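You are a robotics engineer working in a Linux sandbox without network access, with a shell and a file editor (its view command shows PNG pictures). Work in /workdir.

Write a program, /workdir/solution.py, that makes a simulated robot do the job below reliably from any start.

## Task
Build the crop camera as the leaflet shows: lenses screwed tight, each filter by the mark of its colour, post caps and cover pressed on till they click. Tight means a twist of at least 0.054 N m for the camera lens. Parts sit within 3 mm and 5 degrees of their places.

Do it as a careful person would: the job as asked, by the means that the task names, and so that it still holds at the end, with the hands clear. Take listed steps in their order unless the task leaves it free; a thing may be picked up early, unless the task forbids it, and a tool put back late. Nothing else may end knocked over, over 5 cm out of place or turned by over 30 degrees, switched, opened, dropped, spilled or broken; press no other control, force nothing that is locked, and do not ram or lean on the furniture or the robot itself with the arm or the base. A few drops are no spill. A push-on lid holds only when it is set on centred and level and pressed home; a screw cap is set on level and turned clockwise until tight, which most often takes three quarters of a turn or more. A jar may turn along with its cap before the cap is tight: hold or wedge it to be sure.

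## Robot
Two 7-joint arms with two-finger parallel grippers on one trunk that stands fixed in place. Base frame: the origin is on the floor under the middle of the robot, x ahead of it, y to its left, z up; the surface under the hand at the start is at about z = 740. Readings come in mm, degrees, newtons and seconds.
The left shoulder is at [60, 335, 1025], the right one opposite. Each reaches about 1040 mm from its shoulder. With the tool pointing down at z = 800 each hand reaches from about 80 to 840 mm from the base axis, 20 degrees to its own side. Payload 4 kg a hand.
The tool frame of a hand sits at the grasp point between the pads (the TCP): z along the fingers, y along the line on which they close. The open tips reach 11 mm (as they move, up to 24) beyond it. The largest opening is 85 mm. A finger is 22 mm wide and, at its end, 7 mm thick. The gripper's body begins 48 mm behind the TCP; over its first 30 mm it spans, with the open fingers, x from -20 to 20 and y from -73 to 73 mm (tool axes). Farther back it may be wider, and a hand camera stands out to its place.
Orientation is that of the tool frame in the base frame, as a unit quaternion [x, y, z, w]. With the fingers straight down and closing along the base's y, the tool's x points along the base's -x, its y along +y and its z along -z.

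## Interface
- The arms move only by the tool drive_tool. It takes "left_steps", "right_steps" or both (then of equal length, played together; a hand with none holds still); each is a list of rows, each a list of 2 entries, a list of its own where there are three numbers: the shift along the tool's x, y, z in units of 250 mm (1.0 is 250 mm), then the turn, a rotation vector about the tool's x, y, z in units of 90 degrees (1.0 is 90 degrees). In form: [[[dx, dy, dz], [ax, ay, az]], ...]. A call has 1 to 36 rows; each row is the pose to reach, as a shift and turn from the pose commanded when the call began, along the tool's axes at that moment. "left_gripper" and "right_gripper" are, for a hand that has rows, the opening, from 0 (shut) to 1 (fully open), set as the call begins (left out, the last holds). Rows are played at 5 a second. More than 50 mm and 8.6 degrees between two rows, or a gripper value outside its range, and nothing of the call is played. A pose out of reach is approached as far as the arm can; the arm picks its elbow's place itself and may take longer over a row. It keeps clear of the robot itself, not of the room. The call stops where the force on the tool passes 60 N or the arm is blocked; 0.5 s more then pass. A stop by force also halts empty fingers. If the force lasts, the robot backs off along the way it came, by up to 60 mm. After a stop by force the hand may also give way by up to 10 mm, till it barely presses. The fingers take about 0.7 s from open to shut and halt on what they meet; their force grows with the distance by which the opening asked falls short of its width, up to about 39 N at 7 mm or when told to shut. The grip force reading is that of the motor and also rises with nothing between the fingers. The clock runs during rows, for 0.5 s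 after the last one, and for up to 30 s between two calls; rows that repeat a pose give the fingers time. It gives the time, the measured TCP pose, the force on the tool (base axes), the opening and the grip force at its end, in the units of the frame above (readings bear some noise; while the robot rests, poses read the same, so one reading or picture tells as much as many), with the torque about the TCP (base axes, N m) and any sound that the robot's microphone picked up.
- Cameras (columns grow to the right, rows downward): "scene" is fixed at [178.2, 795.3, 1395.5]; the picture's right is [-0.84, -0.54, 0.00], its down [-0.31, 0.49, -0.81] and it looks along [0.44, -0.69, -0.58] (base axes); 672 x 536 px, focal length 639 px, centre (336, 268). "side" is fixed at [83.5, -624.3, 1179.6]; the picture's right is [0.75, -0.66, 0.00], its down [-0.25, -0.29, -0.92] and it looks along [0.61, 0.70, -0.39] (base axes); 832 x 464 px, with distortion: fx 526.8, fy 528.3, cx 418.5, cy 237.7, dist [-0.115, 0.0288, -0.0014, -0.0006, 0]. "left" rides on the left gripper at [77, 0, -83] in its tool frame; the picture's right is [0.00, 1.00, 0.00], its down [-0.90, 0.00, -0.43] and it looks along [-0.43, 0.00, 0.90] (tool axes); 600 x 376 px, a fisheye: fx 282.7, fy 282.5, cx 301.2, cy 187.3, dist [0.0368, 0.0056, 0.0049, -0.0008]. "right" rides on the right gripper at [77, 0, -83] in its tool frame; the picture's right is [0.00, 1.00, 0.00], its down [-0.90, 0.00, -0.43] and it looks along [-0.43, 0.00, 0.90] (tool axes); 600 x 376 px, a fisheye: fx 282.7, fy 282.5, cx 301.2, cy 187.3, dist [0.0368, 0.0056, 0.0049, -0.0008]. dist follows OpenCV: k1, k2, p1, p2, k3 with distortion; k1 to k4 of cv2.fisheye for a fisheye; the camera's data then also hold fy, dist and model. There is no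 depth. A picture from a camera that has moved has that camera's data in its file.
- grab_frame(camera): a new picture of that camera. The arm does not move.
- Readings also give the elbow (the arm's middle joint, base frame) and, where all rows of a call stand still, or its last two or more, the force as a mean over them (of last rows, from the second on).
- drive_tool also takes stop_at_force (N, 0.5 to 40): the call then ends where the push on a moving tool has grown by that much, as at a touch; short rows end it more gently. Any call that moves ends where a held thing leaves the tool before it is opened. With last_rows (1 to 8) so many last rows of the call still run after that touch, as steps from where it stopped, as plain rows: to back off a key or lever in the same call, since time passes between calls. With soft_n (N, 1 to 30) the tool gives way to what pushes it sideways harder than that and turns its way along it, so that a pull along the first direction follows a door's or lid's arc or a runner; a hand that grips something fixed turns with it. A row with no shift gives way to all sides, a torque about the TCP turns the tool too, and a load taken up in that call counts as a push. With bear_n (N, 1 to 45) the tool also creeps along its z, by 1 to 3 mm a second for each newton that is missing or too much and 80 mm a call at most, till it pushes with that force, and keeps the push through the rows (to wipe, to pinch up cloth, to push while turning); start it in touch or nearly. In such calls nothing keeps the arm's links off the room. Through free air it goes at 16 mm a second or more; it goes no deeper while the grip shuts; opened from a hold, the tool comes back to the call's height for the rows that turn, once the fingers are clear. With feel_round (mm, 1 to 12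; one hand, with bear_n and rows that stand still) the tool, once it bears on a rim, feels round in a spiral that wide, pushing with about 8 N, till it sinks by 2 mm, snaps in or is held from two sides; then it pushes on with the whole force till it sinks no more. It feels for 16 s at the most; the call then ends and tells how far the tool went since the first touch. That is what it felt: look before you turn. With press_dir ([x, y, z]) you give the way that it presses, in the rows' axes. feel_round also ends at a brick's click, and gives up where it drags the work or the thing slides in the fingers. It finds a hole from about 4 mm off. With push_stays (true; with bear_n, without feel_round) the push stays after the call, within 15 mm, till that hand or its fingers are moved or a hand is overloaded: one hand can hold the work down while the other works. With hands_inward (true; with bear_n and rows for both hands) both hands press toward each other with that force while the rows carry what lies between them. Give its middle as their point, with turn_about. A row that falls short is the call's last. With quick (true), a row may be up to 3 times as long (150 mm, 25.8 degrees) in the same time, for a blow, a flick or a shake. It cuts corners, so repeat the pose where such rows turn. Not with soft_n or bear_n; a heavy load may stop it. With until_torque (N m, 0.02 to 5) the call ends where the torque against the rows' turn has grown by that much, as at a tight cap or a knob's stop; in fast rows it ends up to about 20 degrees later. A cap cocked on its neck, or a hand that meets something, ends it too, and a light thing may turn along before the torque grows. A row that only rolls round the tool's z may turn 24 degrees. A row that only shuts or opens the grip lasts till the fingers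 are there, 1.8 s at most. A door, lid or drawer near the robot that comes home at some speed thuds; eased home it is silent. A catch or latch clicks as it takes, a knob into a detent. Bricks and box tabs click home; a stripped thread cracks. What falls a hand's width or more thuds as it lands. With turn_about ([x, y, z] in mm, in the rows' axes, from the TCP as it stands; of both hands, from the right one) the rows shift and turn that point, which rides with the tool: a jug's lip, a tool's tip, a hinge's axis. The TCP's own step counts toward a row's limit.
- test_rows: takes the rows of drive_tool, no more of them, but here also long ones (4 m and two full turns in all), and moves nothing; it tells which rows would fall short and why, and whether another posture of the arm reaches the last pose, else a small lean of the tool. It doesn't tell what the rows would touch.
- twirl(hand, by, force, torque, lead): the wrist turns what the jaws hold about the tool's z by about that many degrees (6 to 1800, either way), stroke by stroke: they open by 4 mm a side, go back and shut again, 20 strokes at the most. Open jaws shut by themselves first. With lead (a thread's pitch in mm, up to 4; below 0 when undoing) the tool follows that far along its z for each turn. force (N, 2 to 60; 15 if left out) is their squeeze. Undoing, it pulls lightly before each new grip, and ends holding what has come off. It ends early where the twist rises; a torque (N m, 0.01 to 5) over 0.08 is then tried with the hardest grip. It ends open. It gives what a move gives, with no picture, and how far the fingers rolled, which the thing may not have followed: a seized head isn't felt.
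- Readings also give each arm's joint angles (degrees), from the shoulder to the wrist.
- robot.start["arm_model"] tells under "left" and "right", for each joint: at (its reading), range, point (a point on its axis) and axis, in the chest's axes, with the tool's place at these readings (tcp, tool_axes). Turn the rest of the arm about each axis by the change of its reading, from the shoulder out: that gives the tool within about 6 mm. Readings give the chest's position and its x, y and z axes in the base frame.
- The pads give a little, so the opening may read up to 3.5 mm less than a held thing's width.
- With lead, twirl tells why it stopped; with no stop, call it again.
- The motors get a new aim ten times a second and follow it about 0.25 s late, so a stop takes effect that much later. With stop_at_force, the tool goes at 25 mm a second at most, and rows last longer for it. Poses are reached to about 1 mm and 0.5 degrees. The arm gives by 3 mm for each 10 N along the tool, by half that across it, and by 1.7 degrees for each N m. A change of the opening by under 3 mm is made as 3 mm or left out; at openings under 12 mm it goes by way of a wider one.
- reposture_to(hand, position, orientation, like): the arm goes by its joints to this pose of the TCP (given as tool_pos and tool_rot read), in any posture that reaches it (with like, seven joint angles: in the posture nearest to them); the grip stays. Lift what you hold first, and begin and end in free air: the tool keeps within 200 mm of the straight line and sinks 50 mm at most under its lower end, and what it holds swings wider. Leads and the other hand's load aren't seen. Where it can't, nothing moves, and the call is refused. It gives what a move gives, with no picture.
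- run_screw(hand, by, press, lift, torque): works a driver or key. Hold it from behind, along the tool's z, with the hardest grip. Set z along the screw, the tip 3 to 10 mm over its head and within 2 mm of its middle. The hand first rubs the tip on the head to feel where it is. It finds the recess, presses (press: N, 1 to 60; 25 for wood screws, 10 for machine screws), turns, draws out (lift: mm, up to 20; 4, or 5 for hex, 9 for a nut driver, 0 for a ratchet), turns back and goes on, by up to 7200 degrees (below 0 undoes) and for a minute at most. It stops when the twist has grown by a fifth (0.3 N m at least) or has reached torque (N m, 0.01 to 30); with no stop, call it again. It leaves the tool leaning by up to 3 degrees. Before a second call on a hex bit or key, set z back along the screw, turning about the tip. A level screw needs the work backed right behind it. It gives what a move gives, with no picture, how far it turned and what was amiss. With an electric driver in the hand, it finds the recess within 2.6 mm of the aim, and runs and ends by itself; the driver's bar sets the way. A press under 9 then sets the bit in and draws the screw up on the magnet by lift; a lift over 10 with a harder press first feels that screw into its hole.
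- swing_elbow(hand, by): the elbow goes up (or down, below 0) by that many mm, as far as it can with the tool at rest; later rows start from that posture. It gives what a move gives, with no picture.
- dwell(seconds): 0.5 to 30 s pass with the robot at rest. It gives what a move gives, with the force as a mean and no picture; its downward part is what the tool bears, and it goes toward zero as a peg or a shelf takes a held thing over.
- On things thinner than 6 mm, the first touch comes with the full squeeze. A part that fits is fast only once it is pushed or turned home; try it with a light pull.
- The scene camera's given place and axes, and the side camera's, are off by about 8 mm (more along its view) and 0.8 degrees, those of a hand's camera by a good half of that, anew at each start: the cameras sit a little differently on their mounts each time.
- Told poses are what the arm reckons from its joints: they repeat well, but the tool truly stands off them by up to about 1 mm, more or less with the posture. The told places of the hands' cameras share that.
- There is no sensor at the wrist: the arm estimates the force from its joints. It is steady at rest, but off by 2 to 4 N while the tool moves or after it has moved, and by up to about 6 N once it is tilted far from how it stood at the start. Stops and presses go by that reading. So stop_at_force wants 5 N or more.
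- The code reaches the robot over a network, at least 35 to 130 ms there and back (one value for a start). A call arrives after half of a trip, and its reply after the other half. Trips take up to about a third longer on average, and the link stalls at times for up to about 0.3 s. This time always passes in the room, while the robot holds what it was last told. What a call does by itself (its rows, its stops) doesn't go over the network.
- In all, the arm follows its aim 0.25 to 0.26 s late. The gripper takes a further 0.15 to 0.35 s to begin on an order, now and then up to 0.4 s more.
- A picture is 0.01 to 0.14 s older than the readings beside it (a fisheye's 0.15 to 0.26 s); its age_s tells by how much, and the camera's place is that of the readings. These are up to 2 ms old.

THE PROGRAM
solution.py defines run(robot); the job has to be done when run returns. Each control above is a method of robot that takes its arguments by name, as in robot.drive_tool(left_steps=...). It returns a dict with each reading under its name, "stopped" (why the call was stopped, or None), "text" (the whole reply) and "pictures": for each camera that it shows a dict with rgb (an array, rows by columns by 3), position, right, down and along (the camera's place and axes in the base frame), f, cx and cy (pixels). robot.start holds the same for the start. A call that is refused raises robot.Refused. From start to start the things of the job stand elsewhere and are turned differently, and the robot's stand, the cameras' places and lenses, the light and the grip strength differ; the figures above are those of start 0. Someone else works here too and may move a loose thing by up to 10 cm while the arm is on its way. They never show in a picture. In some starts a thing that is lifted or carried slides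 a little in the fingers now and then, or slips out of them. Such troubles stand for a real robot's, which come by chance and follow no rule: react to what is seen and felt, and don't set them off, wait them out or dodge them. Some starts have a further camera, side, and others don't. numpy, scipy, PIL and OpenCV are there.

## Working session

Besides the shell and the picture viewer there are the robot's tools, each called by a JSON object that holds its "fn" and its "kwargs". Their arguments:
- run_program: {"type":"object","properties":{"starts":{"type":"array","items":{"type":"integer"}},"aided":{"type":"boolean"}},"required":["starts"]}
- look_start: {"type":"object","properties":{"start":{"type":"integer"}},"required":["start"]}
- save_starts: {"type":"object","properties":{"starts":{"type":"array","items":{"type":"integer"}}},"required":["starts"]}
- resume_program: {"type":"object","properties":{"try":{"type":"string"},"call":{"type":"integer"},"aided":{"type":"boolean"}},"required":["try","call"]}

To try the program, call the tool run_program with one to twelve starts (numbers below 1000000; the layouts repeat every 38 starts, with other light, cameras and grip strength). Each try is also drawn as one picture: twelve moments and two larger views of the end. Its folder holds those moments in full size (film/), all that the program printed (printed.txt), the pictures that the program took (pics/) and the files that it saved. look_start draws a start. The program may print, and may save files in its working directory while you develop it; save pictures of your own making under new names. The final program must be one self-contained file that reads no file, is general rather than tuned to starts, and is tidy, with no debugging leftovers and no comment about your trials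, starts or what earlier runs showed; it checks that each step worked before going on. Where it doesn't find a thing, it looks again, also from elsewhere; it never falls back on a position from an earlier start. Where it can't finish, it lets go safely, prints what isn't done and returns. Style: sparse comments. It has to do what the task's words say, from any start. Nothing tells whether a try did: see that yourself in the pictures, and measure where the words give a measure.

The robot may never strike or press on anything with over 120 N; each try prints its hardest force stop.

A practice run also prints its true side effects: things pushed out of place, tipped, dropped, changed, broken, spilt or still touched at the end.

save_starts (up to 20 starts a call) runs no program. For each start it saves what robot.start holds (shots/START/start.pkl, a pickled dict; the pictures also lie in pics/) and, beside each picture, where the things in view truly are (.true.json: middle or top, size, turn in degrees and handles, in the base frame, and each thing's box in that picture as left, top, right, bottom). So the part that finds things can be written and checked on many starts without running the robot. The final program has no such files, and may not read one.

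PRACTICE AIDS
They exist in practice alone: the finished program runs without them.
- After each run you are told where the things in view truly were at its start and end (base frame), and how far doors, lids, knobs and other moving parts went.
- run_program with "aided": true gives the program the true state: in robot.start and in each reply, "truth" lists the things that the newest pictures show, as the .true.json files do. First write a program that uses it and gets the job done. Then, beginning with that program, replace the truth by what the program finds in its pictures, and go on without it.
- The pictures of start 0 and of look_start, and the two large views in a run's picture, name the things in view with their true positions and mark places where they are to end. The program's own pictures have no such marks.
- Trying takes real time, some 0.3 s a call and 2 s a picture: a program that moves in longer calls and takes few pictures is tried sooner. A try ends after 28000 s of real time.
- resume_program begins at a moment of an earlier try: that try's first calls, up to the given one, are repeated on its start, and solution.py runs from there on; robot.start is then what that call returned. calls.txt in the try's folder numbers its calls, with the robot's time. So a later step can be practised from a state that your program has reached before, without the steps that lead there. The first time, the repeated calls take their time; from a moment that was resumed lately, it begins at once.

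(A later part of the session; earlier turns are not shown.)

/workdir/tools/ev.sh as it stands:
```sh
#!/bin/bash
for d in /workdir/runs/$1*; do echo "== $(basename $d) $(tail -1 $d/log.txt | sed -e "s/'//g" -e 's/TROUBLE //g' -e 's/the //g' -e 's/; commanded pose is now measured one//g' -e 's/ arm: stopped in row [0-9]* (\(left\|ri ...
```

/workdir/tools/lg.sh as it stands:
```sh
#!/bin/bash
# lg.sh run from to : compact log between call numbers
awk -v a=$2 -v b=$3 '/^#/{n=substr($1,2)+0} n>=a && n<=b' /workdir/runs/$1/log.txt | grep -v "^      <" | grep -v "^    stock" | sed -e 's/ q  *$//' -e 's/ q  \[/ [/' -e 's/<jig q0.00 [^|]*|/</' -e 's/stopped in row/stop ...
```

{"fn": "run_program", "kwargs": {"starts": [23,24,25,27,28,30,31,32,34,35,36,37], "aided": true}}

```text
start 23: the program ran to its end; ended at 863 s after 467 calls; force stops 0; side effects: none; picture: runs/021_start23/film.png
truly, at the start (base frame, mm): four-sensor board middle [533.0, 341.0, 756.0], turned 76.0 degrees; lens mount middle [656.0, 463.0, 757.0], turned -126.0 degrees; band filter middle [432.0, -207.0, 746.0], turned -78.0 degrees; band filter middle [543.0, -77.0, 746.0], turned -40.0 degrees; band filter middle [553.0, -310.0, 746.0], turned -179.0 degrees; band filter middle [390.0, -8.0, 746.0], turned -6.0 degrees; camera lens middle [610.0, -108.0, 754.0], turned -90.0 degrees; camera lens middle [610.0, -153.0, 754.0], turned -90.0 degrees; camera lens middle [610.0, -198.0, 754.0], turned -90.0 degrees; camera lens middle [658.0, -163.0, 749.0], turned -91.0 degrees; post cap middle [405.0, 55.0, 747.0], turned -66.0 degrees; post cap middle [450.0, 77.0, 747.0], turned -6.0 degrees; camera cover middle [879.0, -90.0, 762.0], turned 24.0 degrees; camera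 back middle [610.0, 100.0, 767.0], turned -90.0 degrees; camera leaflet middle [881.0, 296.0, 873.0], turned -77.0 degrees
truly, at the end (base frame, mm): four-sensor board middle [611.0, 100.0, 770.0], turned -90.0 degrees; lens mount middle [611.0, 100.0, 772.0], turned -90.0 degrees; band filter middle [611.0, 157.0, 791.0], turned -8.0 degrees; band filter middle [610.0, 119.0, 791.0], turned -20.0 degrees; band filter middle [611.0, 81.0, 791.0], turned -169.0 degrees; band filter middle [611.0, 43.0, 791.0], turned 13.0 degrees; camera lens middle [611.0, 157.0, 782.0], turned -69.0 degrees; camera lens middle [611.0, 119.0, 782.0], turned -78.0 degrees; camera lens middle [611.0, 81.0, 782.0], turned -65.0 degrees; camera lens middle [610.0, 43.0, 782.0], turned 70.0 degrees; post cap middle [610.0, 14.0, 784.0], turned -58.0 degrees; post cap middle [610.0, 186.0, 784.0], turned 3.0 degrees; camera cover middle [610.0, 100.0, 779.0], turned 90.0 degrees

start 24: the program ran to its end; ended at 884 s after 484 calls; force stops 0; side effects: none; picture: runs/021_start24/film.png
truly, at the start (base frame, mm): four-sensor board middle [564.0, 231.0, 753.0], turned -101.0 degrees; lens mount middle [789.0, 165.0, 745.0], turned -68.0 degrees; band filter middle [603.0, -359.0, 746.0], turned -95.0 degrees; band filter middle [543.0, -130.0, 746.0], turned -154.0 degrees; band filter middle [374.0, -206.0, 746.0], turned -145.0 degrees; band filter middle [464.0, -277.0, 746.0], turned -23.0 degrees; camera lens middle [645.0, -146.0, 749.0], turned -13.0 degrees; camera lens middle [660.0, -253.0, 754.0], turned -90.0 degrees; camera lens middle [660.0, -298.0, 754.0], turned -90.0 degrees; camera lens middle [729.0, -293.0, 749.0], turned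 20.0 degrees; post cap middle [545.0, -73.0, 747.0], turned 67.0 degrees; post cap middle [544.0, 16.0, 747.0], turned -134.0 degrees; camera cover middle [798.0, -191.0, 762.0], turned -92.0 degrees; camera back middle [660.0, 0.0, 767.0], turned -90.0 degrees
truly, at the end (base frame, mm): four-sensor board middle [660.0, 0.0, 770.0], turned -90.0 degrees; lens mount middle [661.0, 0.0, 772.0], turned -90.0 degrees; band filter middle [661.0, 57.0, 791.0], turned 47.0 degrees; band filter middle [661.0, 19.0, 791.0], turned -146.0 degrees; band filter middle [661.0, -20.0, 791.0], turned 156.0 degrees; band filter middle [661.0, -58.0, 791.0], turned -3.0 degrees; camera lens middle [660.0, -57.0, 782.0], turned -75.0 degrees; camera lens middle [661.0, 19.0, 782.0], turned -92.0 degrees; camera lens middle [661.0, 57.0, 782.0], turned -38.0 degrees; camera lens middle [661.0, -19.0, 782.0], turned -91.0 degrees; post cap middle [660.0, -86.0, 784.0], turned 57.0 degrees; post cap middle [660.0, 86.0, 784.0], turned -124.0 degrees; camera cover middle [660.0, 0.0, 779.0], turned -90.0 degrees

start 25: the program ran to its end; ended at 1051 s after 548 calls; force stops 0; side effects: none; picture: runs/021_start25/film.png
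truly, at the start (base frame, mm): four-sensor board middle [515.0, 301.0, 748.0], turned 10.0 degrees; lens mount middle [730.0, 369.0, 752.0], turned -2.0 degrees; band filter middle [493.0, -293.0, 746.0], turned 127.0 degrees; band filter middle [477.0, -197.0, 746.0], turned 124.0 degrees; band filter middle [424.0, -293.0, 746.0], turned 99.0 degrees; band filter middle [563.0, -233.0, 746.0], turned 36.0 degrees; camera lens middle [722.0, -175.0, 749.0], turned -129.0 degrees; camera lens middle [660.0, -253.0, 754.0], turned -90.0 degrees; camera lens middle [628.0, -297.0, 749.0], turned 55.0 degrees; camera lens middle [660.0, -343.0, 754.0], turned -90.0 degrees; post cap middle [466.0, -5.0, 747.0], turned -96.0 degrees; post cap middle [597.0, -15.0, 747.0], turned 50.0 degrees; camera cover middle [781.0, -314.0, 762.0], turned -59.0 degrees; camera back middle [660.0, 0.0, 767.0], turned -90.0 degrees
truly, at the end (base frame, mm): four-sensor board middle [660.0, 0.0, 770.0], turned -90.0 degrees; lens mount middle [660.0, 0.0, 772.0], turned -90.0 degrees; band filter middle [661.0, 57.0, 791.0], turned 8.0 degrees; band filter middle [661.0, 19.0, 791.0], turned 153.0 degrees; band filter middle [661.0, -19.0, 791.0], turned 159.0 degrees; band filter middle [661.0, -56.0, 791.0], turned 59.0 degrees; camera lens middle [660.0, -19.0, 782.0], turned -77.0 degrees; camera lens middle [661.0, 57.0, 782.0], turned -98.0 degrees; camera lens middle [660.0, -57.0, 782.0], turned -51.0 degrees; camera lens middle [661.0, 19.0, 782.0], turned -57.0 degrees; post cap middle [660.0, 86.0, 784.0], turned -75.0 degrees; post cap middle [660.0, -86.0, 784.0], turned 49.0 degrees; camera cover middle [660.0, 0.0, 779.0], turned 90.0 degrees

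start 27: the program ran to its end; ended at 926 s after 496 calls; force stops 0; side effects: none; picture: runs/021_start27/film.png
truly, at the start (base frame, mm): four-sensor board middle [738.0, 133.0, 745.0], turned -63.0 degrees; lens mount middle [445.0, 174.0, 745.0], turned 71.0 degrees; band filter middle [532.0, -266.0, 746.0], turned -121.0 degrees; band filter middle [440.0, -40.0, 746.0], turned 116.0 degrees; band filter middle [486.0, -304.0, 746.0], turned 90.0 degrees; band filter middle [405.0, -126.0, 746.0], turned -84.0 degrees; camera lens middle [610.0, -158.0, 754.0], turned -90.0 degrees; camera lens middle [610.0, -203.0, 754.0], turned -90.0 degrees; camera lens middle [610.0, -248.0, 754.0], turned -90.0 degrees; camera lens middle [508.0, -349.0, 749.0], turned -10.0 degrees; post cap middle [531.0, 57.0, 747.0], turned 58.0 degrees; post cap middle [542.0, -216.0, 747.0], turned -82.0 degrees; camera cover middle [719.0, -236.0, 762.0], turned 73.0 degrees; camera back middle [610.0, 50.0, 767.0], turned -90.0 degrees
truly, at the end (base frame, mm): four-sensor board middle [611.0, 49.0, 770.0], turned -90.0 degrees; lens mount middle [611.0, 49.0, 772.0], turned -90.0 degrees; band filter middle [611.0, 106.0, 791.0], turned -90.0 degrees; band filter middle [611.0, 68.0, 791.0], turned 136.0 degrees; band filter middle [611.0, 31.0, 791.0], turned 120.0 degrees; band filter middle [611.0, -8.0, 791.0], turned -104.0 degrees; camera lens middle [611.0, 68.0, 782.0], turned -68.0 degrees; camera lens middle [610.0, 30.0, 782.0], turned -69.0 degrees; camera lens middle [611.0, 106.0, 782.0], turned -58.0 degrees; camera lens middle [610.0, -8.0, 782.0], turned -79.0 degrees; post cap middle [610.0, 135.0, 784.0], turned 68.0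 degrees; post cap middle [610.0, -37.0, 784.0], turned -71.0 degrees; camera cover middle [610.0, 49.0, 779.0], turned 90.0 degrees

start 28: the program ran to its end; ended at 988 s after 525 calls; force stops 0; side effects: none; picture: runs/021_start28/film.png
truly, at the start (base frame, mm): four-sensor board middle [508.0, 311.0, 753.0], turned -48.0 degrees; lens mount middle [757.0, 275.0, 745.0], turned 79.0 degrees; band filter middle [358.0, -265.0, 746.0], turned -174.0 degrees; band filter middle [392.0, -148.0, 746.0], turned 30.0 degrees; band filter middle [540.0, -258.0, 746.0], turned 49.0 degrees; band filter middle [531.0, -131.0, 746.0], turned -33.0 degrees; camera lens middle [641.0, -146.0, 749.0], turned -24.0 degrees; camera lens middle [642.0, -202.0, 749.0], turned 20.0 degrees; camera lens middle [679.0, -260.0, 749.0], turned -69.0 degrees; camera lens middle [581.0, -341.0, 749.0], turned -128.0 degrees; post cap middle [493.0, 146.0, 747.0], turned -153.0 degrees; post cap middle [547.0, -52.0, 747.0], turned 11.0 degrees; camera cover middle [773.0, -241.0, 762.0], turned 103.0 degrees; camera back middle [610.0, 50.0, 767.0], turned -90.0 degrees
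truly, at the end (base frame, mm): four-sensor board middle [610.0, 50.0, 770.0], turned -90.0 degrees; lens mount middle [611.0, 49.0, 772.0], turned 90.0 degrees; band filter middle [611.0, 106.0, 791.0], turned 96.0 degrees; band filter middle [611.0, 68.0, 791.0], turned 40.0 degrees; band filter middle [611.0, 30.0, 791.0], turned 109.0 degrees; band filter middle [610.0, -8.0, 791.0], turned -23.0 degrees; camera lens middle [610.0, -8.0, 782.0], turned -70.0 degrees; camera lens middle [610.0, 30.0, 782.0], turned -85.0 degrees; camera lens middle [611.0, 106.0, 782.0], turned -80.0 degrees; camera lens middle [611.0, 68.0, 782.0], turned 119.0 degrees; post cap middle [610.0, 135.0, 784.0], turned -152.0 degrees; post cap middle [610.0, -37.0, 784.0], turned -9.0 degrees; camera cover middle [610.0, 49.0, 779.0], turned -90.0 degrees

start 30: the program ran to its end; ended at 1084 s after 555 calls; force stops 0; side effects: none; picture: runs/021_start30/film.png
truly, at the start (base frame, mm): four-sensor board middle [574.0, 289.0, 756.0], turned 93.0 degrees; lens mount middle [666.0, 414.0, 757.0], turned 96.0 degrees; band filter middle [542.0, -317.0, 746.0], turned -101.0 degrees; band filter middle [464.0, -114.0, 746.0], turned -57.0 degrees; band filter middle [565.0, -365.0, 746.0], turned -112.0 degrees; band filter middle [465.0, -212.0, 746.0], turned -51.0 degrees; camera lens middle [709.0, -20.0, 749.0], turned 119.0 degrees; camera lens middle [581.0, -195.0, 749.0], turned -173.0 degrees; camera lens middle [643.0, -279.0, 749.0], turned -116.0 degrees; camera lens middle [646.0, -348.0, 749.0], turned 99.0 degrees; post cap middle [527.0, 21.0, 747.0], turned 89.0 degrees; post cap middle [461.0, 59.0, 747.0], turned 129.0 degrees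; camera cover middle [817.0, -195.0, 762.0], turned -80.0 degrees; camera back middle [610.0, 50.0, 767.0], turned -90.0 degrees
truly, at the end (base frame, mm): four-sensor board middle [610.0, 50.0, 770.0], turned -90.0 degrees; lens mount middle [611.0, 51.0, 772.0], turned 90.0 degrees; band filter middle [611.0, 107.0, 791.0], turned -51.0 degrees; band filter middle [611.0, 69.0, 791.0], turned -87.0 degrees; band filter middle [611.0, 32.0, 791.0], turned -84.0 degrees; band filter middle [611.0, -6.0, 791.0], turned -42.0 degrees; camera lens middle [611.0, 70.0, 782.0], turned -68.0 degrees; camera lens middle [611.0, 32.0, 782.0], turned -77.0 degrees; camera lens middle [611.0, -6.0, 782.0], turned -104.0 degrees; camera lens middle [611.0, 108.0, 782.0], turned -79.0 degrees; post cap middle [610.0, -36.0, 784.0], turned 89.0 degrees; post cap middle [610.0, 136.0, 784.0], turned 139.0 degrees; camera cover middle [610.0, 50.0, 779.0], turned -90.0 degrees

start 31: the program ran to its end; ended at 1000 s after 503 calls; force stops 0; side effects: none; picture: runs/021_start31/film.png
truly, at the start (base frame, mm): four-sensor board middle [696.0, 224.0, 749.0], turned -167.0 degrees; lens mount middle [421.0, 215.0, 745.0], turned 159.0 degrees; band filter middle [433.0, -318.0, 746.0], turned -116.0 degrees; band filter middle [533.0, -214.0, 746.0], turned 33.0 degrees; band filter middle [553.0, -404.0, 746.0], turned 123.0 degrees; band filter middle [527.0, -341.0, 746.0], turned -139.0 degrees; camera lens middle [760.0, -166.0, 749.0], turned 159.0 degrees; camera lens middle [660.0, -303.0, 754.0], turned -90.0 degrees; camera lens middle [739.0, -248.0, 749.0], turned -15.0 degrees; camera lens middle [764.0, -312.0, 749.0], turned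 35.0 degrees; post cap middle [577.0, -68.0, 747.0], turned 40.0 degrees; post cap middle [513.0, -159.0, 747.0], turned 41.0 degrees; camera cover middle [896.0, -304.0, 762.0], turned -116.0 degrees; camera back middle [660.0, -50.0, 767.0], turned -90.0 degrees
truly, at the end (base frame, mm): four-sensor board middle [661.0, -50.0, 770.0], turned -90.0 degrees; lens mount middle [660.0, -50.0, 772.0], turned -90.0 degrees; band filter middle [660.0, 7.0, 791.0], turned -64.0 degrees; band filter middle [660.0, -31.0, 791.0], turned 56.0 degrees; band filter middle [660.0, -69.0, 791.0], turned 154.0 degrees; band filter middle [660.0, -107.0, 791.0], turned -121.0 degrees; camera lens middle [660.0, -107.0, 782.0], turned -75.0 degrees; camera lens middle [660.0, 7.0, 782.0], turned -58.0 degrees; camera lens middle [660.0, -31.0, 782.0], turned 93.0 degrees; camera lens middle [660.0, -69.0, 782.0], turned -80.0 degrees; post cap middle [660.0, 36.0, 784.0], turned 59.0 degrees; post cap middle [660.0, -136.0, 784.0], turned 41.0 degrees; camera cover middle [660.0, -50.0, 779.0], turned -90.0 degrees

start 32: the program ran to its end; ended at 1162 s after 626 calls; force stops 1, the hardest at 60 N; side effects: none; picture: runs/021_start32/film.png
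truly, at the start (base frame, mm): four-sensor board middle [536.0, 103.0, 745.0], turned 81.0 degrees; lens mount middle [739.0, 245.0, 753.0], turned -23.0 degrees; band filter middle [558.0, -363.0, 746.0], turned -20.0 degrees; band filter middle [538.0, -181.0, 746.0], turned -43.0 degrees; band filter middle [607.0, -452.0, 746.0], turned -33.0 degrees; band filter middle [542.0, -278.0, 746.0], turned -45.0 degrees; camera lens middle [668.0, -181.0, 749.0], turned 132.0 degrees; camera lens middle [710.0, -253.0, 754.0], turned -90.0 degrees; camera lens middle [710.0, -298.0, 754.0], turned -90.0 degrees; camera lens middle [765.0, -311.0, 749.0], turned -113.0 degrees; post cap middle [606.0, 45.0, 747.0], turned 30.0 degrees; post cap middle [623.0, -99.0, 747.0], turned 136.0 degrees; camera cover middle [824.0, -109.0, 762.0], turned -71.0 degrees; camera back middle [710.0, 0.0, 767.0], turned -90.0 degrees
truly, at the end (base frame, mm): four-sensor board middle [711.0, 0.0, 770.0], turned -90.0 degrees; lens mount middle [710.0, 0.0, 772.0], turned -90.0 degrees; band filter middle [710.0, 57.0, 791.0], turned 171.0 degrees; band filter middle [710.0, 19.0, 791.0], turned 165.0 degrees; band filter middle [710.0, -19.0, 791.0], turned 114.0 degrees; band filter middle [710.0, -58.0, 791.0], turned -35.0 degrees; camera lens middle [710.0, -19.0, 782.0], turned -69.0 degrees; camera lens middle [710.0, 19.0, 782.0], turned -69.0 degrees; camera lens middle [710.0, 57.0, 782.0], turned -49.0 degrees; camera lens middle [710.0, -57.0, 782.0], turned -57.0 degrees; post cap middle [710.0, 85.0, 784.0], turned 39.0 degrees; post cap middle [710.0, -87.0, 784.0], turned 136.0 degrees; camera cover middle [710.0, -5.0, 780.0], turned -90.0 degrees
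Stopped: left arm: stopped in row 4 (left hand): the force on the tool passed its limit at 60 N (the readings are from after the stop); the commanded pose is now the measured one. Not done: cover.

start 34: the program ran to its end; ended at 1072 s after 574 calls; force stops 0; side effects: none; picture: runs/021_start34/film.png
truly, at the start (base frame, mm): four-sensor board middle [515.0, 378.0, 753.0], turned 116.0 degrees; lens mount middle [732.0, 320.0, 745.0], turned -73.0 degrees; band filter middle [355.0, -151.0, 746.0], turned -100.0 degrees; band filter middle [427.0, -22.0, 746.0], turned 67.0 degrees; band filter middle [469.0, -341.0, 746.0], turned 77.0 degrees; band filter middle [442.0, -120.0, 746.0], turned -21.0 degrees; camera lens middle [642.0, -96.0, 749.0], turned -17.0 degrees; camera lens middle [561.0, -109.0, 749.0], turned -125.0 degrees; camera lens middle [642.0, -213.0, 749.0], turned 125.0 degrees; camera lens middle [548.0, -196.0, 749.0], turned -132.0 degrees; post cap middle [490.0, 166.0, 747.0], turned 96.0 degrees; post cap middle [520.0, -33.0, 747.0], turned 96.0 degrees; camera cover middle [777.0, -169.0, 762.0], turned -138.0 degrees; camera back middle [610.0, 100.0, 767.0], turned -90.0 degrees
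truly, at the end (base frame, mm): four-sensor board middle [610.0, 100.0, 770.0], turned -90.0 degrees; lens mount middle [610.0, 100.0, 772.0], turned -90.0 degrees; band filter middle [610.0, 157.0, 791.0], turned -22.0 degrees; band filter middle [610.0, 120.0, 791.0], turned 127.0 degrees; band filter middle [611.0, 81.0, 791.0], turned 117.0 degrees; band filter middle [611.0, 43.0, 791.0], turned -1.0 degrees; camera lens middle [610.0, 81.0, 782.0], turned -173.0 degrees; camera lens middle [610.0, 119.0, 782.0], turned -139.0 degrees; camera lens middle [610.0, 43.0, 782.0], turned -52.0 degrees; camera lens middle [610.0, 157.0, 782.0], turned -77.0 degrees; post cap middle [610.0, 186.0, 784.0], turned 105.0 degrees; post cap middle [610.0, 14.0, 784.0], turned 95.0 degrees; camera cover middle [610.0, 100.0, 779.0], turned -90.0 degrees

start 35: the program ran to its end; ended at 943 s after 494 calls; force stops 0; side effects: none; picture: runs/021_start35/film.png
truly, at the start (base frame, mm): four-sensor board middle [602.0, 305.0, 749.0], turned -16.0 degrees; lens mount middle [620.0, 64.0, 749.0], turned 104.0 degrees; band filter middle [635.0, -266.0, 746.0], turned -138.0 degrees; band filter middle [631.0, -96.0, 746.0], turned 117.0 degrees; band filter middle [631.0, -345.0, 746.0], turned 117.0 degrees; band filter middle [489.0, -190.0, 746.0], turned -179.0 degrees; camera lens middle [693.0, -151.0, 749.0], turned -136.0 degrees; camera lens middle [710.0, -253.0, 754.0], turned -90.0 degrees; camera lens middle [710.0, -298.0, 754.0], turned -90.0 degrees; camera lens middle [710.0, -343.0, 754.0], turned -90.0 degrees; post cap middle [596.0, 48.0, 747.0], turned -164.0 degrees; post cap middle [500.0, 133.0, 747.0], turned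 4.0 degrees; camera cover middle [816.0, -266.0, 762.0], turned -76.0 degrees; camera back middle [710.0, 0.0, 767.0], turned -90.0 degrees
truly, at the end (base frame, mm): four-sensor board middle [710.0, 0.0, 770.0], turned -90.0 degrees; lens mount middle [710.0, -1.0, 772.0], turned -90.0 degrees; band filter middle [710.0, 56.0, 791.0], turned 92.0 degrees; band filter middle [710.0, 19.0, 791.0], turned 20.0 degrees; band filter middle [710.0, -19.0, 791.0], turned 97.0 degrees; band filter middle [710.0, -58.0, 791.0], turned -179.0 degrees; camera lens middle [710.0, -58.0, 782.0], turned -100.0 degrees; camera lens middle [710.0, 18.0, 782.0], turned -148.0 degrees; camera lens middle [710.0, 56.0, 782.0], turned -89.0 degrees; camera lens middle [710.0, -20.0, 782.0], turned -8.0 degrees; post cap middle [710.0, -86.0, 784.0], turned -174.0 degrees; post cap middle [710.0, 86.0, 784.0], turned 4.0 degrees; camera cover middle [710.0, 0.0, 779.0], turned 90.0 degrees

start 36: the program ran to its end; ended at 1299 s after 669 calls; force stops 0; side effects: none; picture: runs/021_start36/film.png
truly, at the start (base frame, mm): four-sensor board middle [562.0, 301.0, 755.0], turned 179.0 degrees; lens mount middle [676.0, 436.0, 749.0], turned -157.0 degrees; band filter middle [387.0, -132.0, 746.0], turned 7.0 degrees; band filter middle [554.0, -65.0, 746.0], turned 106.0 degrees; band filter middle [478.0, -288.0, 746.0], turned 14.0 degrees; band filter middle [478.0, -135.0, 746.0], turned -141.0 degrees; camera lens middle [609.0, -64.0, 749.0], turned 112.0 degrees; camera lens middle [610.0, -152.0, 754.0], turned -90.0 degrees; camera lens middle [610.0, -197.0, 754.0], turned -90.0 degrees; camera lens middle [714.0, -285.0, 749.0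], turned -166.0 degrees; post cap middle [404.0, 174.0, 747.0], turned 166.0 degrees; post cap middle [401.0, -63.0, 747.0], turned 8.0 degrees; camera cover middle [715.0, -144.0, 762.0], turned 91.0 degrees; camera back middle [610.0, 100.0, 767.0], turned -90.0 degrees
truly, at the end (base frame, mm): four-sensor board middle [611.0, 100.0, 770.0], turned -90.0 degrees; lens mount middle [610.0, 101.0, 772.0], turned -90.0 degrees; band filter middle [611.0, 157.0, 791.0], turned 87.0 degrees; band filter middle [611.0, 119.0, 791.0], turned 158.0 degrees; band filter middle [610.0, 82.0, 791.0], turned 44.0 degrees; band filter middle [610.0, 44.0, 791.0], turned -127.0 degrees; camera lens middle [610.0, 44.0, 782.0], turned -165.0 degrees; camera lens middle [611.0, 120.0, 782.0], turned -87.0 degrees; camera lens middle [611.0, 158.0, 782.0], turned -169.0 degrees; camera lens middle [610.0, 82.0, 782.0], turned -158.0 degrees; post cap middle [610.0, 186.0, 784.0], turned 176.0 degrees; post cap middle [610.0, 14.0, 784.0], turned -2.0 degrees; camera cover middle [610.0, 100.0, 779.0], turned 90.0 degrees

start 37: the program ran to its end; ended at 1162 s after 582 calls; force stops 0; side effects: none; picture: runs/021_start37/film.png
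truly, at the start (base frame, mm): four-sensor board middle [600.0, 199.0, 748.0], turned -3.0 degrees; lens mount middle [817.0, 215.0, 752.0], turned -127.0 degrees; band filter middle [597.0, -388.0, 746.0], turned -41.0 degrees; band filter middle [482.0, -148.0, 746.0], turned -16.0 degrees; band filter middle [662.0, -427.0, 746.0], turned 19.0 degrees; band filter middle [510.0, -197.0, 746.0], turned -168.0 degrees; camera lens middle [617.0, -254.0, 749.0], turned -25.0 degrees; camera lens middle [710.0, -303.0, 754.0], turned -90.0 degrees; camera lens middle [743.0, -339.0, 749.0], turned -124.0 degrees; camera lens middle [710.0, -393.0, 754.0], turned -90.0 degrees; post cap middle [620.0, -123.0, 747.0], turned -114.0 degrees; post cap middle [574.0, -125.0, 747.0], turned -13.0 degrees; camera cover middle [884.0, -274.0, 762.0], turned -124.0 degrees; camera back middle [710.0, -50.0, 767.0], turned -90.0 degrees
truly, at the end (base frame, mm): four-sensor board middle [710.0, -51.0, 770.0], turned -90.0 degrees; lens mount middle [710.0, -51.0, 772.0], turned 90.0 degrees; band filter middle [711.0, 6.0, 791.0], turned -60.0 degrees; band filter middle [710.0, -32.0, 791.0], turned -115.0 degrees; band filter middle [710.0, -70.0, 791.0], turned 48.0 degrees; band filter middle [710.0, -108.0, 791.0], turned -118.0 degrees; camera lens middle [710.0, -70.0, 782.0], turned -158.0 degrees; camera lens middle [711.0, 6.0, 782.0], turned 42.0 degrees; camera lens middle [710.0, -108.0, 782.0], turned -76.0 degrees; camera lens middle [710.0, -32.0, 782.0], turned -20.0 degrees; post cap middle [710.0, -137.0, 784.0], turned -116.0 degrees; post cap middle [710.0, 35.0, 784.0], turned -3.0 degrees; camera cover middle [710.0, -51.0, 779.0], turned -90.0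 degrees
```

```bash
cd /workdir && bash tools/ev.sh 021 700; grep -n "cover" runs/021_start32/log.txt | tail -12 | cut -c1-200
```

```text
== 021_start23 sim 863 cpu 64 elbow 1099 []
== 021_start24 sim 884 cpu 65 elbow 1031 [#319 DETOUR lens]
== 021_start25 sim 1051 cpu 80 elbow 1044 [#35 left: held thing left tool, #81 DETOUR lens mount, #291 DETOUR lens, #312 UNSURE, #360 lens is not in fingers]
== 021_start27 sim 926 cpu 74 elbow 1125 [#314 DETOUR lens, #328 cannot get over lens]
== 021_start28 sim 988 cpu 85 elbow 1044 [#205 UNSURE, #281 DETOUR lens, #356 DETOUR lens]
== 021_start30 sim 1084 cpu 102 elbow 1042 [#271 lens is not where it was, #288 DETOUR lens, #311 UNSURE, #367 DETOUR lens, #525 DETOUR cover]
== 021_start31 sim 1000 cpu 69 elbow 1064 [#216 UNSURE, #275 UNSURE, #330 DETOUR lens]
== 021_start32 sim 1162 cpu 85 elbow 1036 [#49 board slipped out, #71 DETOUR board, #305 DETOUR lens, #371 lens is not in fingers, #410 DETOUR lens, #591 cover does not click, #607 cover does not click, #623 left: force on tool passed its limit at 60 N (readings are from after stop)]
== 021_start34 sim 1072 cpu 93 elbow 967 [#204 UNSURE, #259 DETOUR lens, #317 no way to take lens, #333 no way to take lens, #349 no way to take lens, #365 no way to take lens, #398 DETOUR lens, #419 UNSURE]
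== 021_start35 sim 943 cpu 63 elbow 1106 [#313 DETOUR lens, #333 UNSURE, #397 red filter is not where it was]
== 021_start36 sim 1299 cpu 124 elbow 1050 [#257 DETOUR lens, #336 UNSURE, #400 a lens does not come tight, #436 a lens does not come tight, #472 a lens does not come tight, #478 a lens does not come tight, #496 DETOUR lens]
== 021_start37 sim 1162 cpu 96 elbow 920 [#302 no way to take lens, #318 no way to take lens, #334 no way to take lens, #350 no way to take lens, #366 no way to take lens, #382 no way to take lens, #414 DETOUR lens]
822:    update <cover q0.83 826.7,-109.2,761.9 t0 y107 | ERR 0.7,-0.2,-0.1 t0 y-73> S121
829:    load <cover q0.47 826.1,-107.1,797.6 t3 y107 | ERR 0.1,1.9,-1.4 t0 y-73> change 2.91,0.12,0.12 S122
832:    load <cover q0.49 709.9,1.6,844.8 t1 y90 | ERR -0.1,2.6,-2.2 t3 y-90> change 1.43,0.01,-0.40 S123
836:    load <cover q0.68 710.0,0.7,827.6 t1 y90 | ERR -0.0,3.7,-3.4 t4 y-89> change 2.03,0.02,-0.11 S124
851:    check <cover q0.58 710.2,4.0,782.4 t2 y-90 | ERR -0.8,8.0,2.4 t1 y-90> 0.13,3.21,1.95 0.34 S125
868:    TROUBLE the cover does not click 
869:#592 1109s l recover/grip 1 [709.6,1.3,851.6 yaw -111 tilt 2 roll 2] F -0,0,1 op 6.1   
885:    TROUBLE the cover does not click 
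886:#608 1133s l recover/grip 1 [709.3,0.4,850.8 yaw -111 tilt 2 roll 2] F -1,-0,0 op 6.1   
903:#624 1156s l recover/grip 1 [711.2,0.4,826.1 yaw -111 tilt 3 roll 3] F 0,1,4 op 5.6   
904:#625 1158s l recover/move 4 [709.2,0.8,864.2 yaw -111 tilt 3 roll 3] F -1,0,0 op 6.1   
906:END sim 1162 real 1981 cpu 85 elbow 1036 ['#49 TROUBLE the board slipped out', '#71 DETOUR board', '#305 DETOUR lens', '#371 TROUBLE the lens is not in the fingers', '#410 DETOUR lens', '#591 TROU
```

```bash
cd /workdir && bash tools/lg.sh 021_start32 556 594 170; python3 tools/dr.py 021_start32 4 480 122:load 123:load 124:load 125:check
```

```text
#556 1051s l approach/travel 9 [809.3,-54.1,812.0 yaw -73 tilt 40 roll 0] F -1,-0,1 op 85.1 q 25,80,53,27,-92,71,-102 e1091  
    update <cover q0.83 826.7,-109.2,761.9 t0 y107 | ERR 0.7,-0.2,-0.1 t0 y-73> S121
    evidence 0.82 
#558 1053s l pick/grip 1 [809.4,-54.0,812.3 yaw -73 tilt 40 roll 0] F -1,-0,1 op 72.3   
#559 1054s l pick/move 2 [809.5,-54.0,802.4 yaw -73 tilt 40 roll 0] F -1,-1,-0 op 72.3   
#560 1056s l pick/creep 8 [809.4,-53.6,779.0 yaw -73 tilt 40 roll 0] F -1,-0,1 op 72.3   
#561 1058s l pick/grip 1 [809.6,-53.7,780.3 yaw -73 tilt 40 roll 0] F -1,-0,1 op 54.1   
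#562 1060s l bring/pick 7 [809.4,-53.8,818.1 yaw -73 tilt 40 roll 0] F -2,-1,-0 op 54.1   
    load <cover q0.47 826.1,-107.1,797.6 t3 y107 | ERR 0.1,1.9,-1.4 t0 y-73> change 2.91,0.12,0.12 S122
    goal 1.78 [709.6,56.7,798.5 yaw -89 tilt 42 roll -0] 
#564 1062s l line_up/travel 6 [709.6,57.0,863.3 yaw -90 tilt 43 roll -0] F 0,-1,1 op 54.1 q 24,68,52,56,-90,91,-67 e1177  
    load <cover q0.49 709.9,1.6,844.8 t1 y90 | ERR -0.1,2.6,-2.2 t3 y-90> change 1.43,0.01,-0.40 S123
    work 0.36 189 < ERR -0.5,-0.5,0.0 t0 y-90> 
    work 0.35 160 < ERR -0.4,-0.7,0.0 t0 y-90> 
#566 1063s l line_up/move 4 [709.2,54.9,846.6 yaw -89 tilt 43 roll -0] F -0,-1,0 op 54.1   
    load <cover q0.68 710.0,0.7,827.6 t1 y90 | ERR -0.0,3.7,-3.4 t4 y-89> change 2.03,0.02,-0.11 S124
    work 0.39 156 < ERR 0.1,-1.5,0.0 t0 y-90> 
    work 0.36 130 < ERR 0.2,-1.5,0.0 t0 y-90> 
#568 1065s l line_up/move 3 [709.6,53.0,844.3 yaw -89 tilt 45 roll -1] F -1,-1,0 op 54.1   
#569 1068s l set_in/creep 26 [709.7,53.6,820.3 yaw -89 tilt 45 roll -1] F -2,0,1 op 54.1   ['stop 15: force']
    down 22.19 
#570 1071s l set_in/creep 14 [709.7,49.7,812.5 yaw -89 tilt 44 roll -0] F -1,-0,-0 op 54.1   ['stop 10: force']
    down 14.39 
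#571 1077s l set_in/feel 3 [710.3,53.6,797.6 yaw -90 tilt 47 roll 0] F -0,-1,2 op 54.1   ['the left tool went since the first touch: [-0.2, 4.2, -13.8]', 'stop 3: it sank
    felt 0.74,0.48,-0.51 
#572 1078s l let_go/grip 1 [710.3,53.7,797.5 yaw -90 tilt 47 roll 0] F -0,-0,1 op 68.5   
#573 1080s l bring/let_go 5 [710.6,55.2,843.1 yaw -90 tilt 47 roll 0] F -1,-3,0 op 68.5   
#574 1082s l check_seat/move 5 [710.4,55.4,842.0 yaw -90 tilt 47 roll 0] F -1,-3,1 op 85.1   
    work 0.37 206 < ERR 0.0,1.8,0.0 t0 y-90> 
    work 0.37 184 < ERR 0.1,1.8,0.0 t0 y-90> 
    check <cover q0.58 710.2,4.0,782.4 t2 y-90 | ERR -0.8,8.0,2.4 t1 y-90> 0.13,3.21,1.95 0.34 S125
#576 1085s l press/travel 9 [708.1,2.6,847.3 yaw -111 tilt 4 roll 3] F -1,0,0 op 0.0 q 37,74,64,26,-63,91,-82 e1139  
#577 1086s l travel/move 3 [708.8,1.4,846.2 yaw -110 tilt 2 roll 2] F -1,1,0 op 0.0   
#578 1089s l press/creep 14 [709.4,1.7,825.6 yaw -110 tilt 2 roll 2] F 0,1,2 op 0.0   ['stop 14: force']
#579 1091s l press/move 4 [709.4,1.7,825.5 yaw -110 tilt 2 roll 2] F -1,1,5 op 0.0   
#580 1092s l press/move 4 [709.4,1.7,825.4 yaw -110 tilt 2 roll 2] F -2,2,8 op 0.0   
#581 1093s l press/move 4 [709.4,1.7,825.3 yaw -110 tilt 2 roll 2] F -3,3,13 op 0.0   
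#582 1095s l press/move 4 [709.4,1.6,825.3 yaw -110 tilt 2 roll 2] F -4,4,17 op 0.0   
#583 1096s l press/move 4 [709.5,1.6,825.2 yaw -110 tilt 2 roll 2] F -6,5,22 op 0.0   
#584 1097s l press/move 4 [709.5,1.6,825.1 yaw -111 tilt 3 roll 3] F -7,6,26 op 0.0   
#585 1099s l press/move 4 [709.6,1.6,825.1 yaw -111 tilt 3 roll 3] F -9,6,30 op 0.0   
#586 1100s l press/move 4 [709.7,1.6,824.9 yaw -111 tilt 3 roll 3] F -10,7,34 op 0.0   
#587 1101s l press/move 4 [709.6,1.5,824.9 yaw -111 tilt 3 roll 3] F -12,8,39 op 0.0   
#588 1103s l press/move 4 [709.6,1.5,824.9 yaw -111 tilt 3 roll 3] F -14,9,43 op 0.0   
#589 1104s l press/move 4 [709.6,1.5,824.8 yaw -111 tilt 3 roll 3] F -16,10,46 op 0.0   
#590 1105s l press/move 4 [709.6,1.4,824.8 yaw -111 tilt 3 roll 3] F -18,11,51 op 0.0   
#591 1108s l press/move 9 [709.8,1.7,851.4 yaw -111 tilt 2 roll 2] F -0,0,1 op 0.0   
    TROUBLE the cover does not click 
#592 1109s l recover/grip 1 [709.6,1.3,851.6 yaw -111 tilt 2 roll 2] F -0,0,1 op 6.1   
#593 1110s l press/travel 3 [708.8,0.3,845.7 yaw -111 tilt 2 roll 2] F -0,-0,1 op 0.0 q 34,75,62,18,-59,94,-88 e1127  
#594 1114s l press/creep 13 [708.8,1.2,825.5 yaw -111 tilt 2 roll 2] F -2,-0,1 op 0.0   ['stop 13: force']
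```

View /workdir/v/a.png

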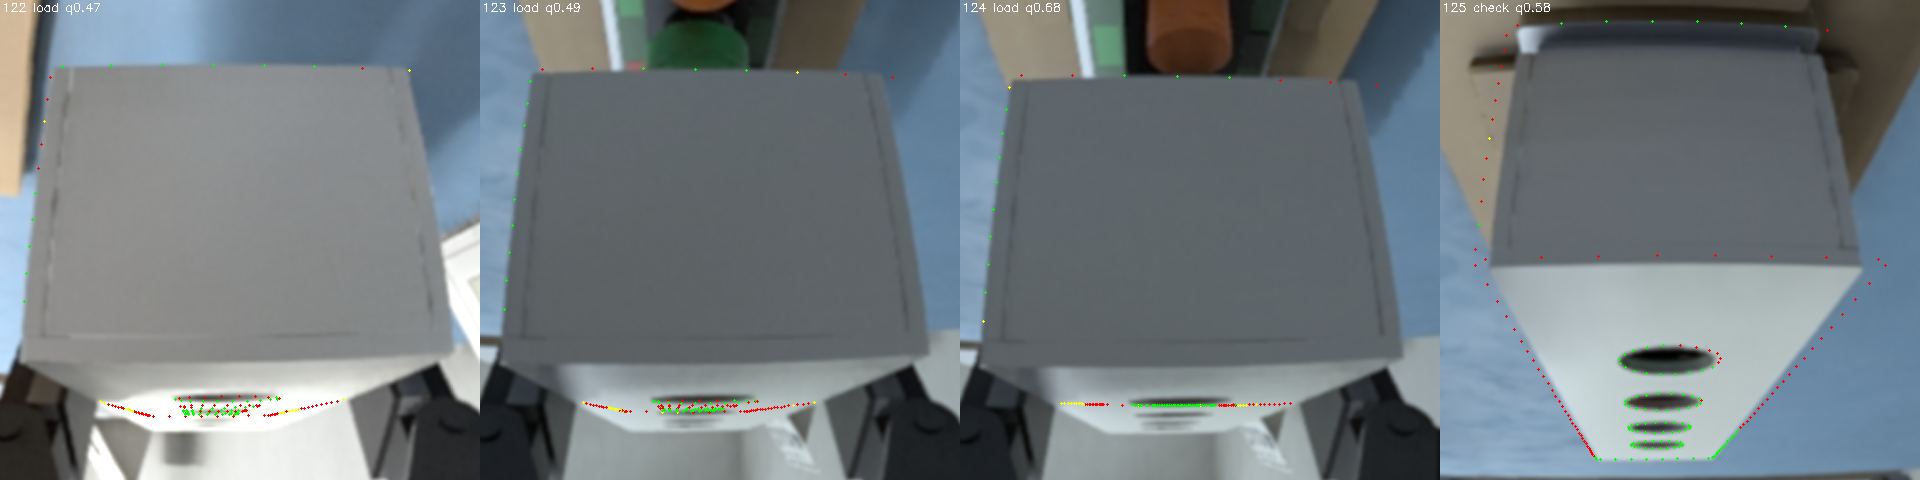

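```bash
cd /workdir && cat tools/bad.py | head -30; echo; for k in cover "post cap"; do echo "== $k click forces"; for d in runs/02[01]_*; do awk -v k="$k" '/check </{c=$0} /snap|click/ && /^#/{ if (index(c,k)) {match($0,/F [-0-9,]+/); printf "%s(prev %s) ", substr($0,RSTART+2,RLENGTH-2), p}} /^#/{match($0,/F [-0-9,]+/); p=substr($0,RSTART+2,RLENGTH-2)}' $d/log.txt; done; echo; done | cut -c1-1500
```

```text
# bad.py prefixes... : logged measurements that disagree with the truth
import re,sys,glob,collections
import numpy as np
tot=collections.Counter();bad=collections.defaultdict(list)
for f in sorted(sum((glob.glob(f'/workdir/runs/{a}*/log.txt') for a in sys.argv[1:]),[])):
    for l in open(f):
        m=re.match(r'\s+(update|load|check|fallen) <(.*?) q([\d.]+) \S+ t(\d+) y(\S+) \| ERR (\S+) t(\d+) y(\S+)>.* S(\d+)',l)
        if not m: continue
        tag,name,q,t,y,e,tt,ty,s=m.groups();e=np.array(e.split(','),float);q=float(q)
        name='filter' if 'filter' in name else name
        if np.linalg.norm(e)>45 or q<0.25: continue
        tot[tag,name]+=1
        dy=abs((int(y)-int(ty)+180)%360-180)
        if abs(int(t)-int(tt))>25 or np.linalg.norm(e)>7:
            bad[tag,name].append('%s:S%s q%.2f t%s/%s e%.0f'%(f.split('/')[-2].replace('_start','s')[1:],s,q,t,tt,np.linalg.norm(e)))
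for k in sorted(tot):
    print(k,len(bad[k]),'of',tot[k]);
    if bad[k]: print('    ','; '.join(bad[k][:40]))

== cover click forces
-8,-5,22(prev -6,-3,18) -7,-4,22(prev -4,-4,19) -6,2,18(prev -5,1,14) -8,2,21(prev -6,2,17) 3,0,1(prev 1,0,9) -9,3,22(prev -6,1,19) -6,1,17(prev -5,1,14) -7,4,24(prev -4,3,20) -7,-3,14(prev -4,-1,10) -10,-5,28(prev -6,-3,23) -4,2,15(prev -4,4,12) -6,3,24(prev -3,2,19) -7,2,21(prev -4,2,17) -9,-4,24(prev -6,-1,20) -5,1,20(prev -3,0,15) -7,-4,23(prev -5,-3,19) -2,2,16(prev -3,1,13) -3,-4,16(prev -5,-3,14) 
== post cap click forces
-6,3,24(prev -4,2,20) -6,3,20(prev -6,3,17) -4,-2,22(prev -4,-2,19) -7,3,18(prev -6,2,16) -8,-5,26(prev -6,-4,23) -9,4,26(prev -8,3,23) -5,-4,25(prev -4,-3,23) -6,1,22(prev -5,2,18) -4,4,20(prev -3,3,16) -6,2,14(prev -3,1,10) -6,-3,26(prev -4,-2,23) -7,5,24(prev -5,4,20) -4,-3,15(prev -4,-3,12) -6,3,22(prev -6,3,16) -5,4,14(prev -4,4,12) -9,3,26(prev -7,2,22) -5,-1,16(prev -5,-1,13) -7,1,23(prev -5,0,18) -7,3,17(prev -5,2,12) -8,0,22(prev -4,-1,17) -6,3,24(prev -5,1,21) -4,4,16(prev -4,3,13) -4,5,21(prev -2,4,16) -8,4,24(prev -7,3,20) -7,-3,17(prev -4,-2,13) -5,5,19(prev -3,4,15) -9,-2,24(prev -8,-2,20) -7,4,23(prev -6,3,18) -7,-4,19(prev -5,-3,14) -7,3,25(prev -4,2,19) -7,-4,26(prev -5,-4,22) -8,4,26(prev -6,2,21) -8,-2,30(prev -7,-1,26) -4,3,17(prev -2,2,12) -6,-1,16(prev -5,-0,12) -12,4,30(prev -11,3,26) -7,-3,26(prev -6,-2,22) -7,4,28(prev -6,2,24) -5,3,24(prev -3,2,20) -10,4,22(prev -8,3,19) -4,-1,16(prev -2,-1,11) -8,5,26(prev -7,3,21) -7,-5,29(prev -6,-4,26) -2,2,17(prev -3,0,13) -7,-2,18(prev -6,-2,13) 
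```

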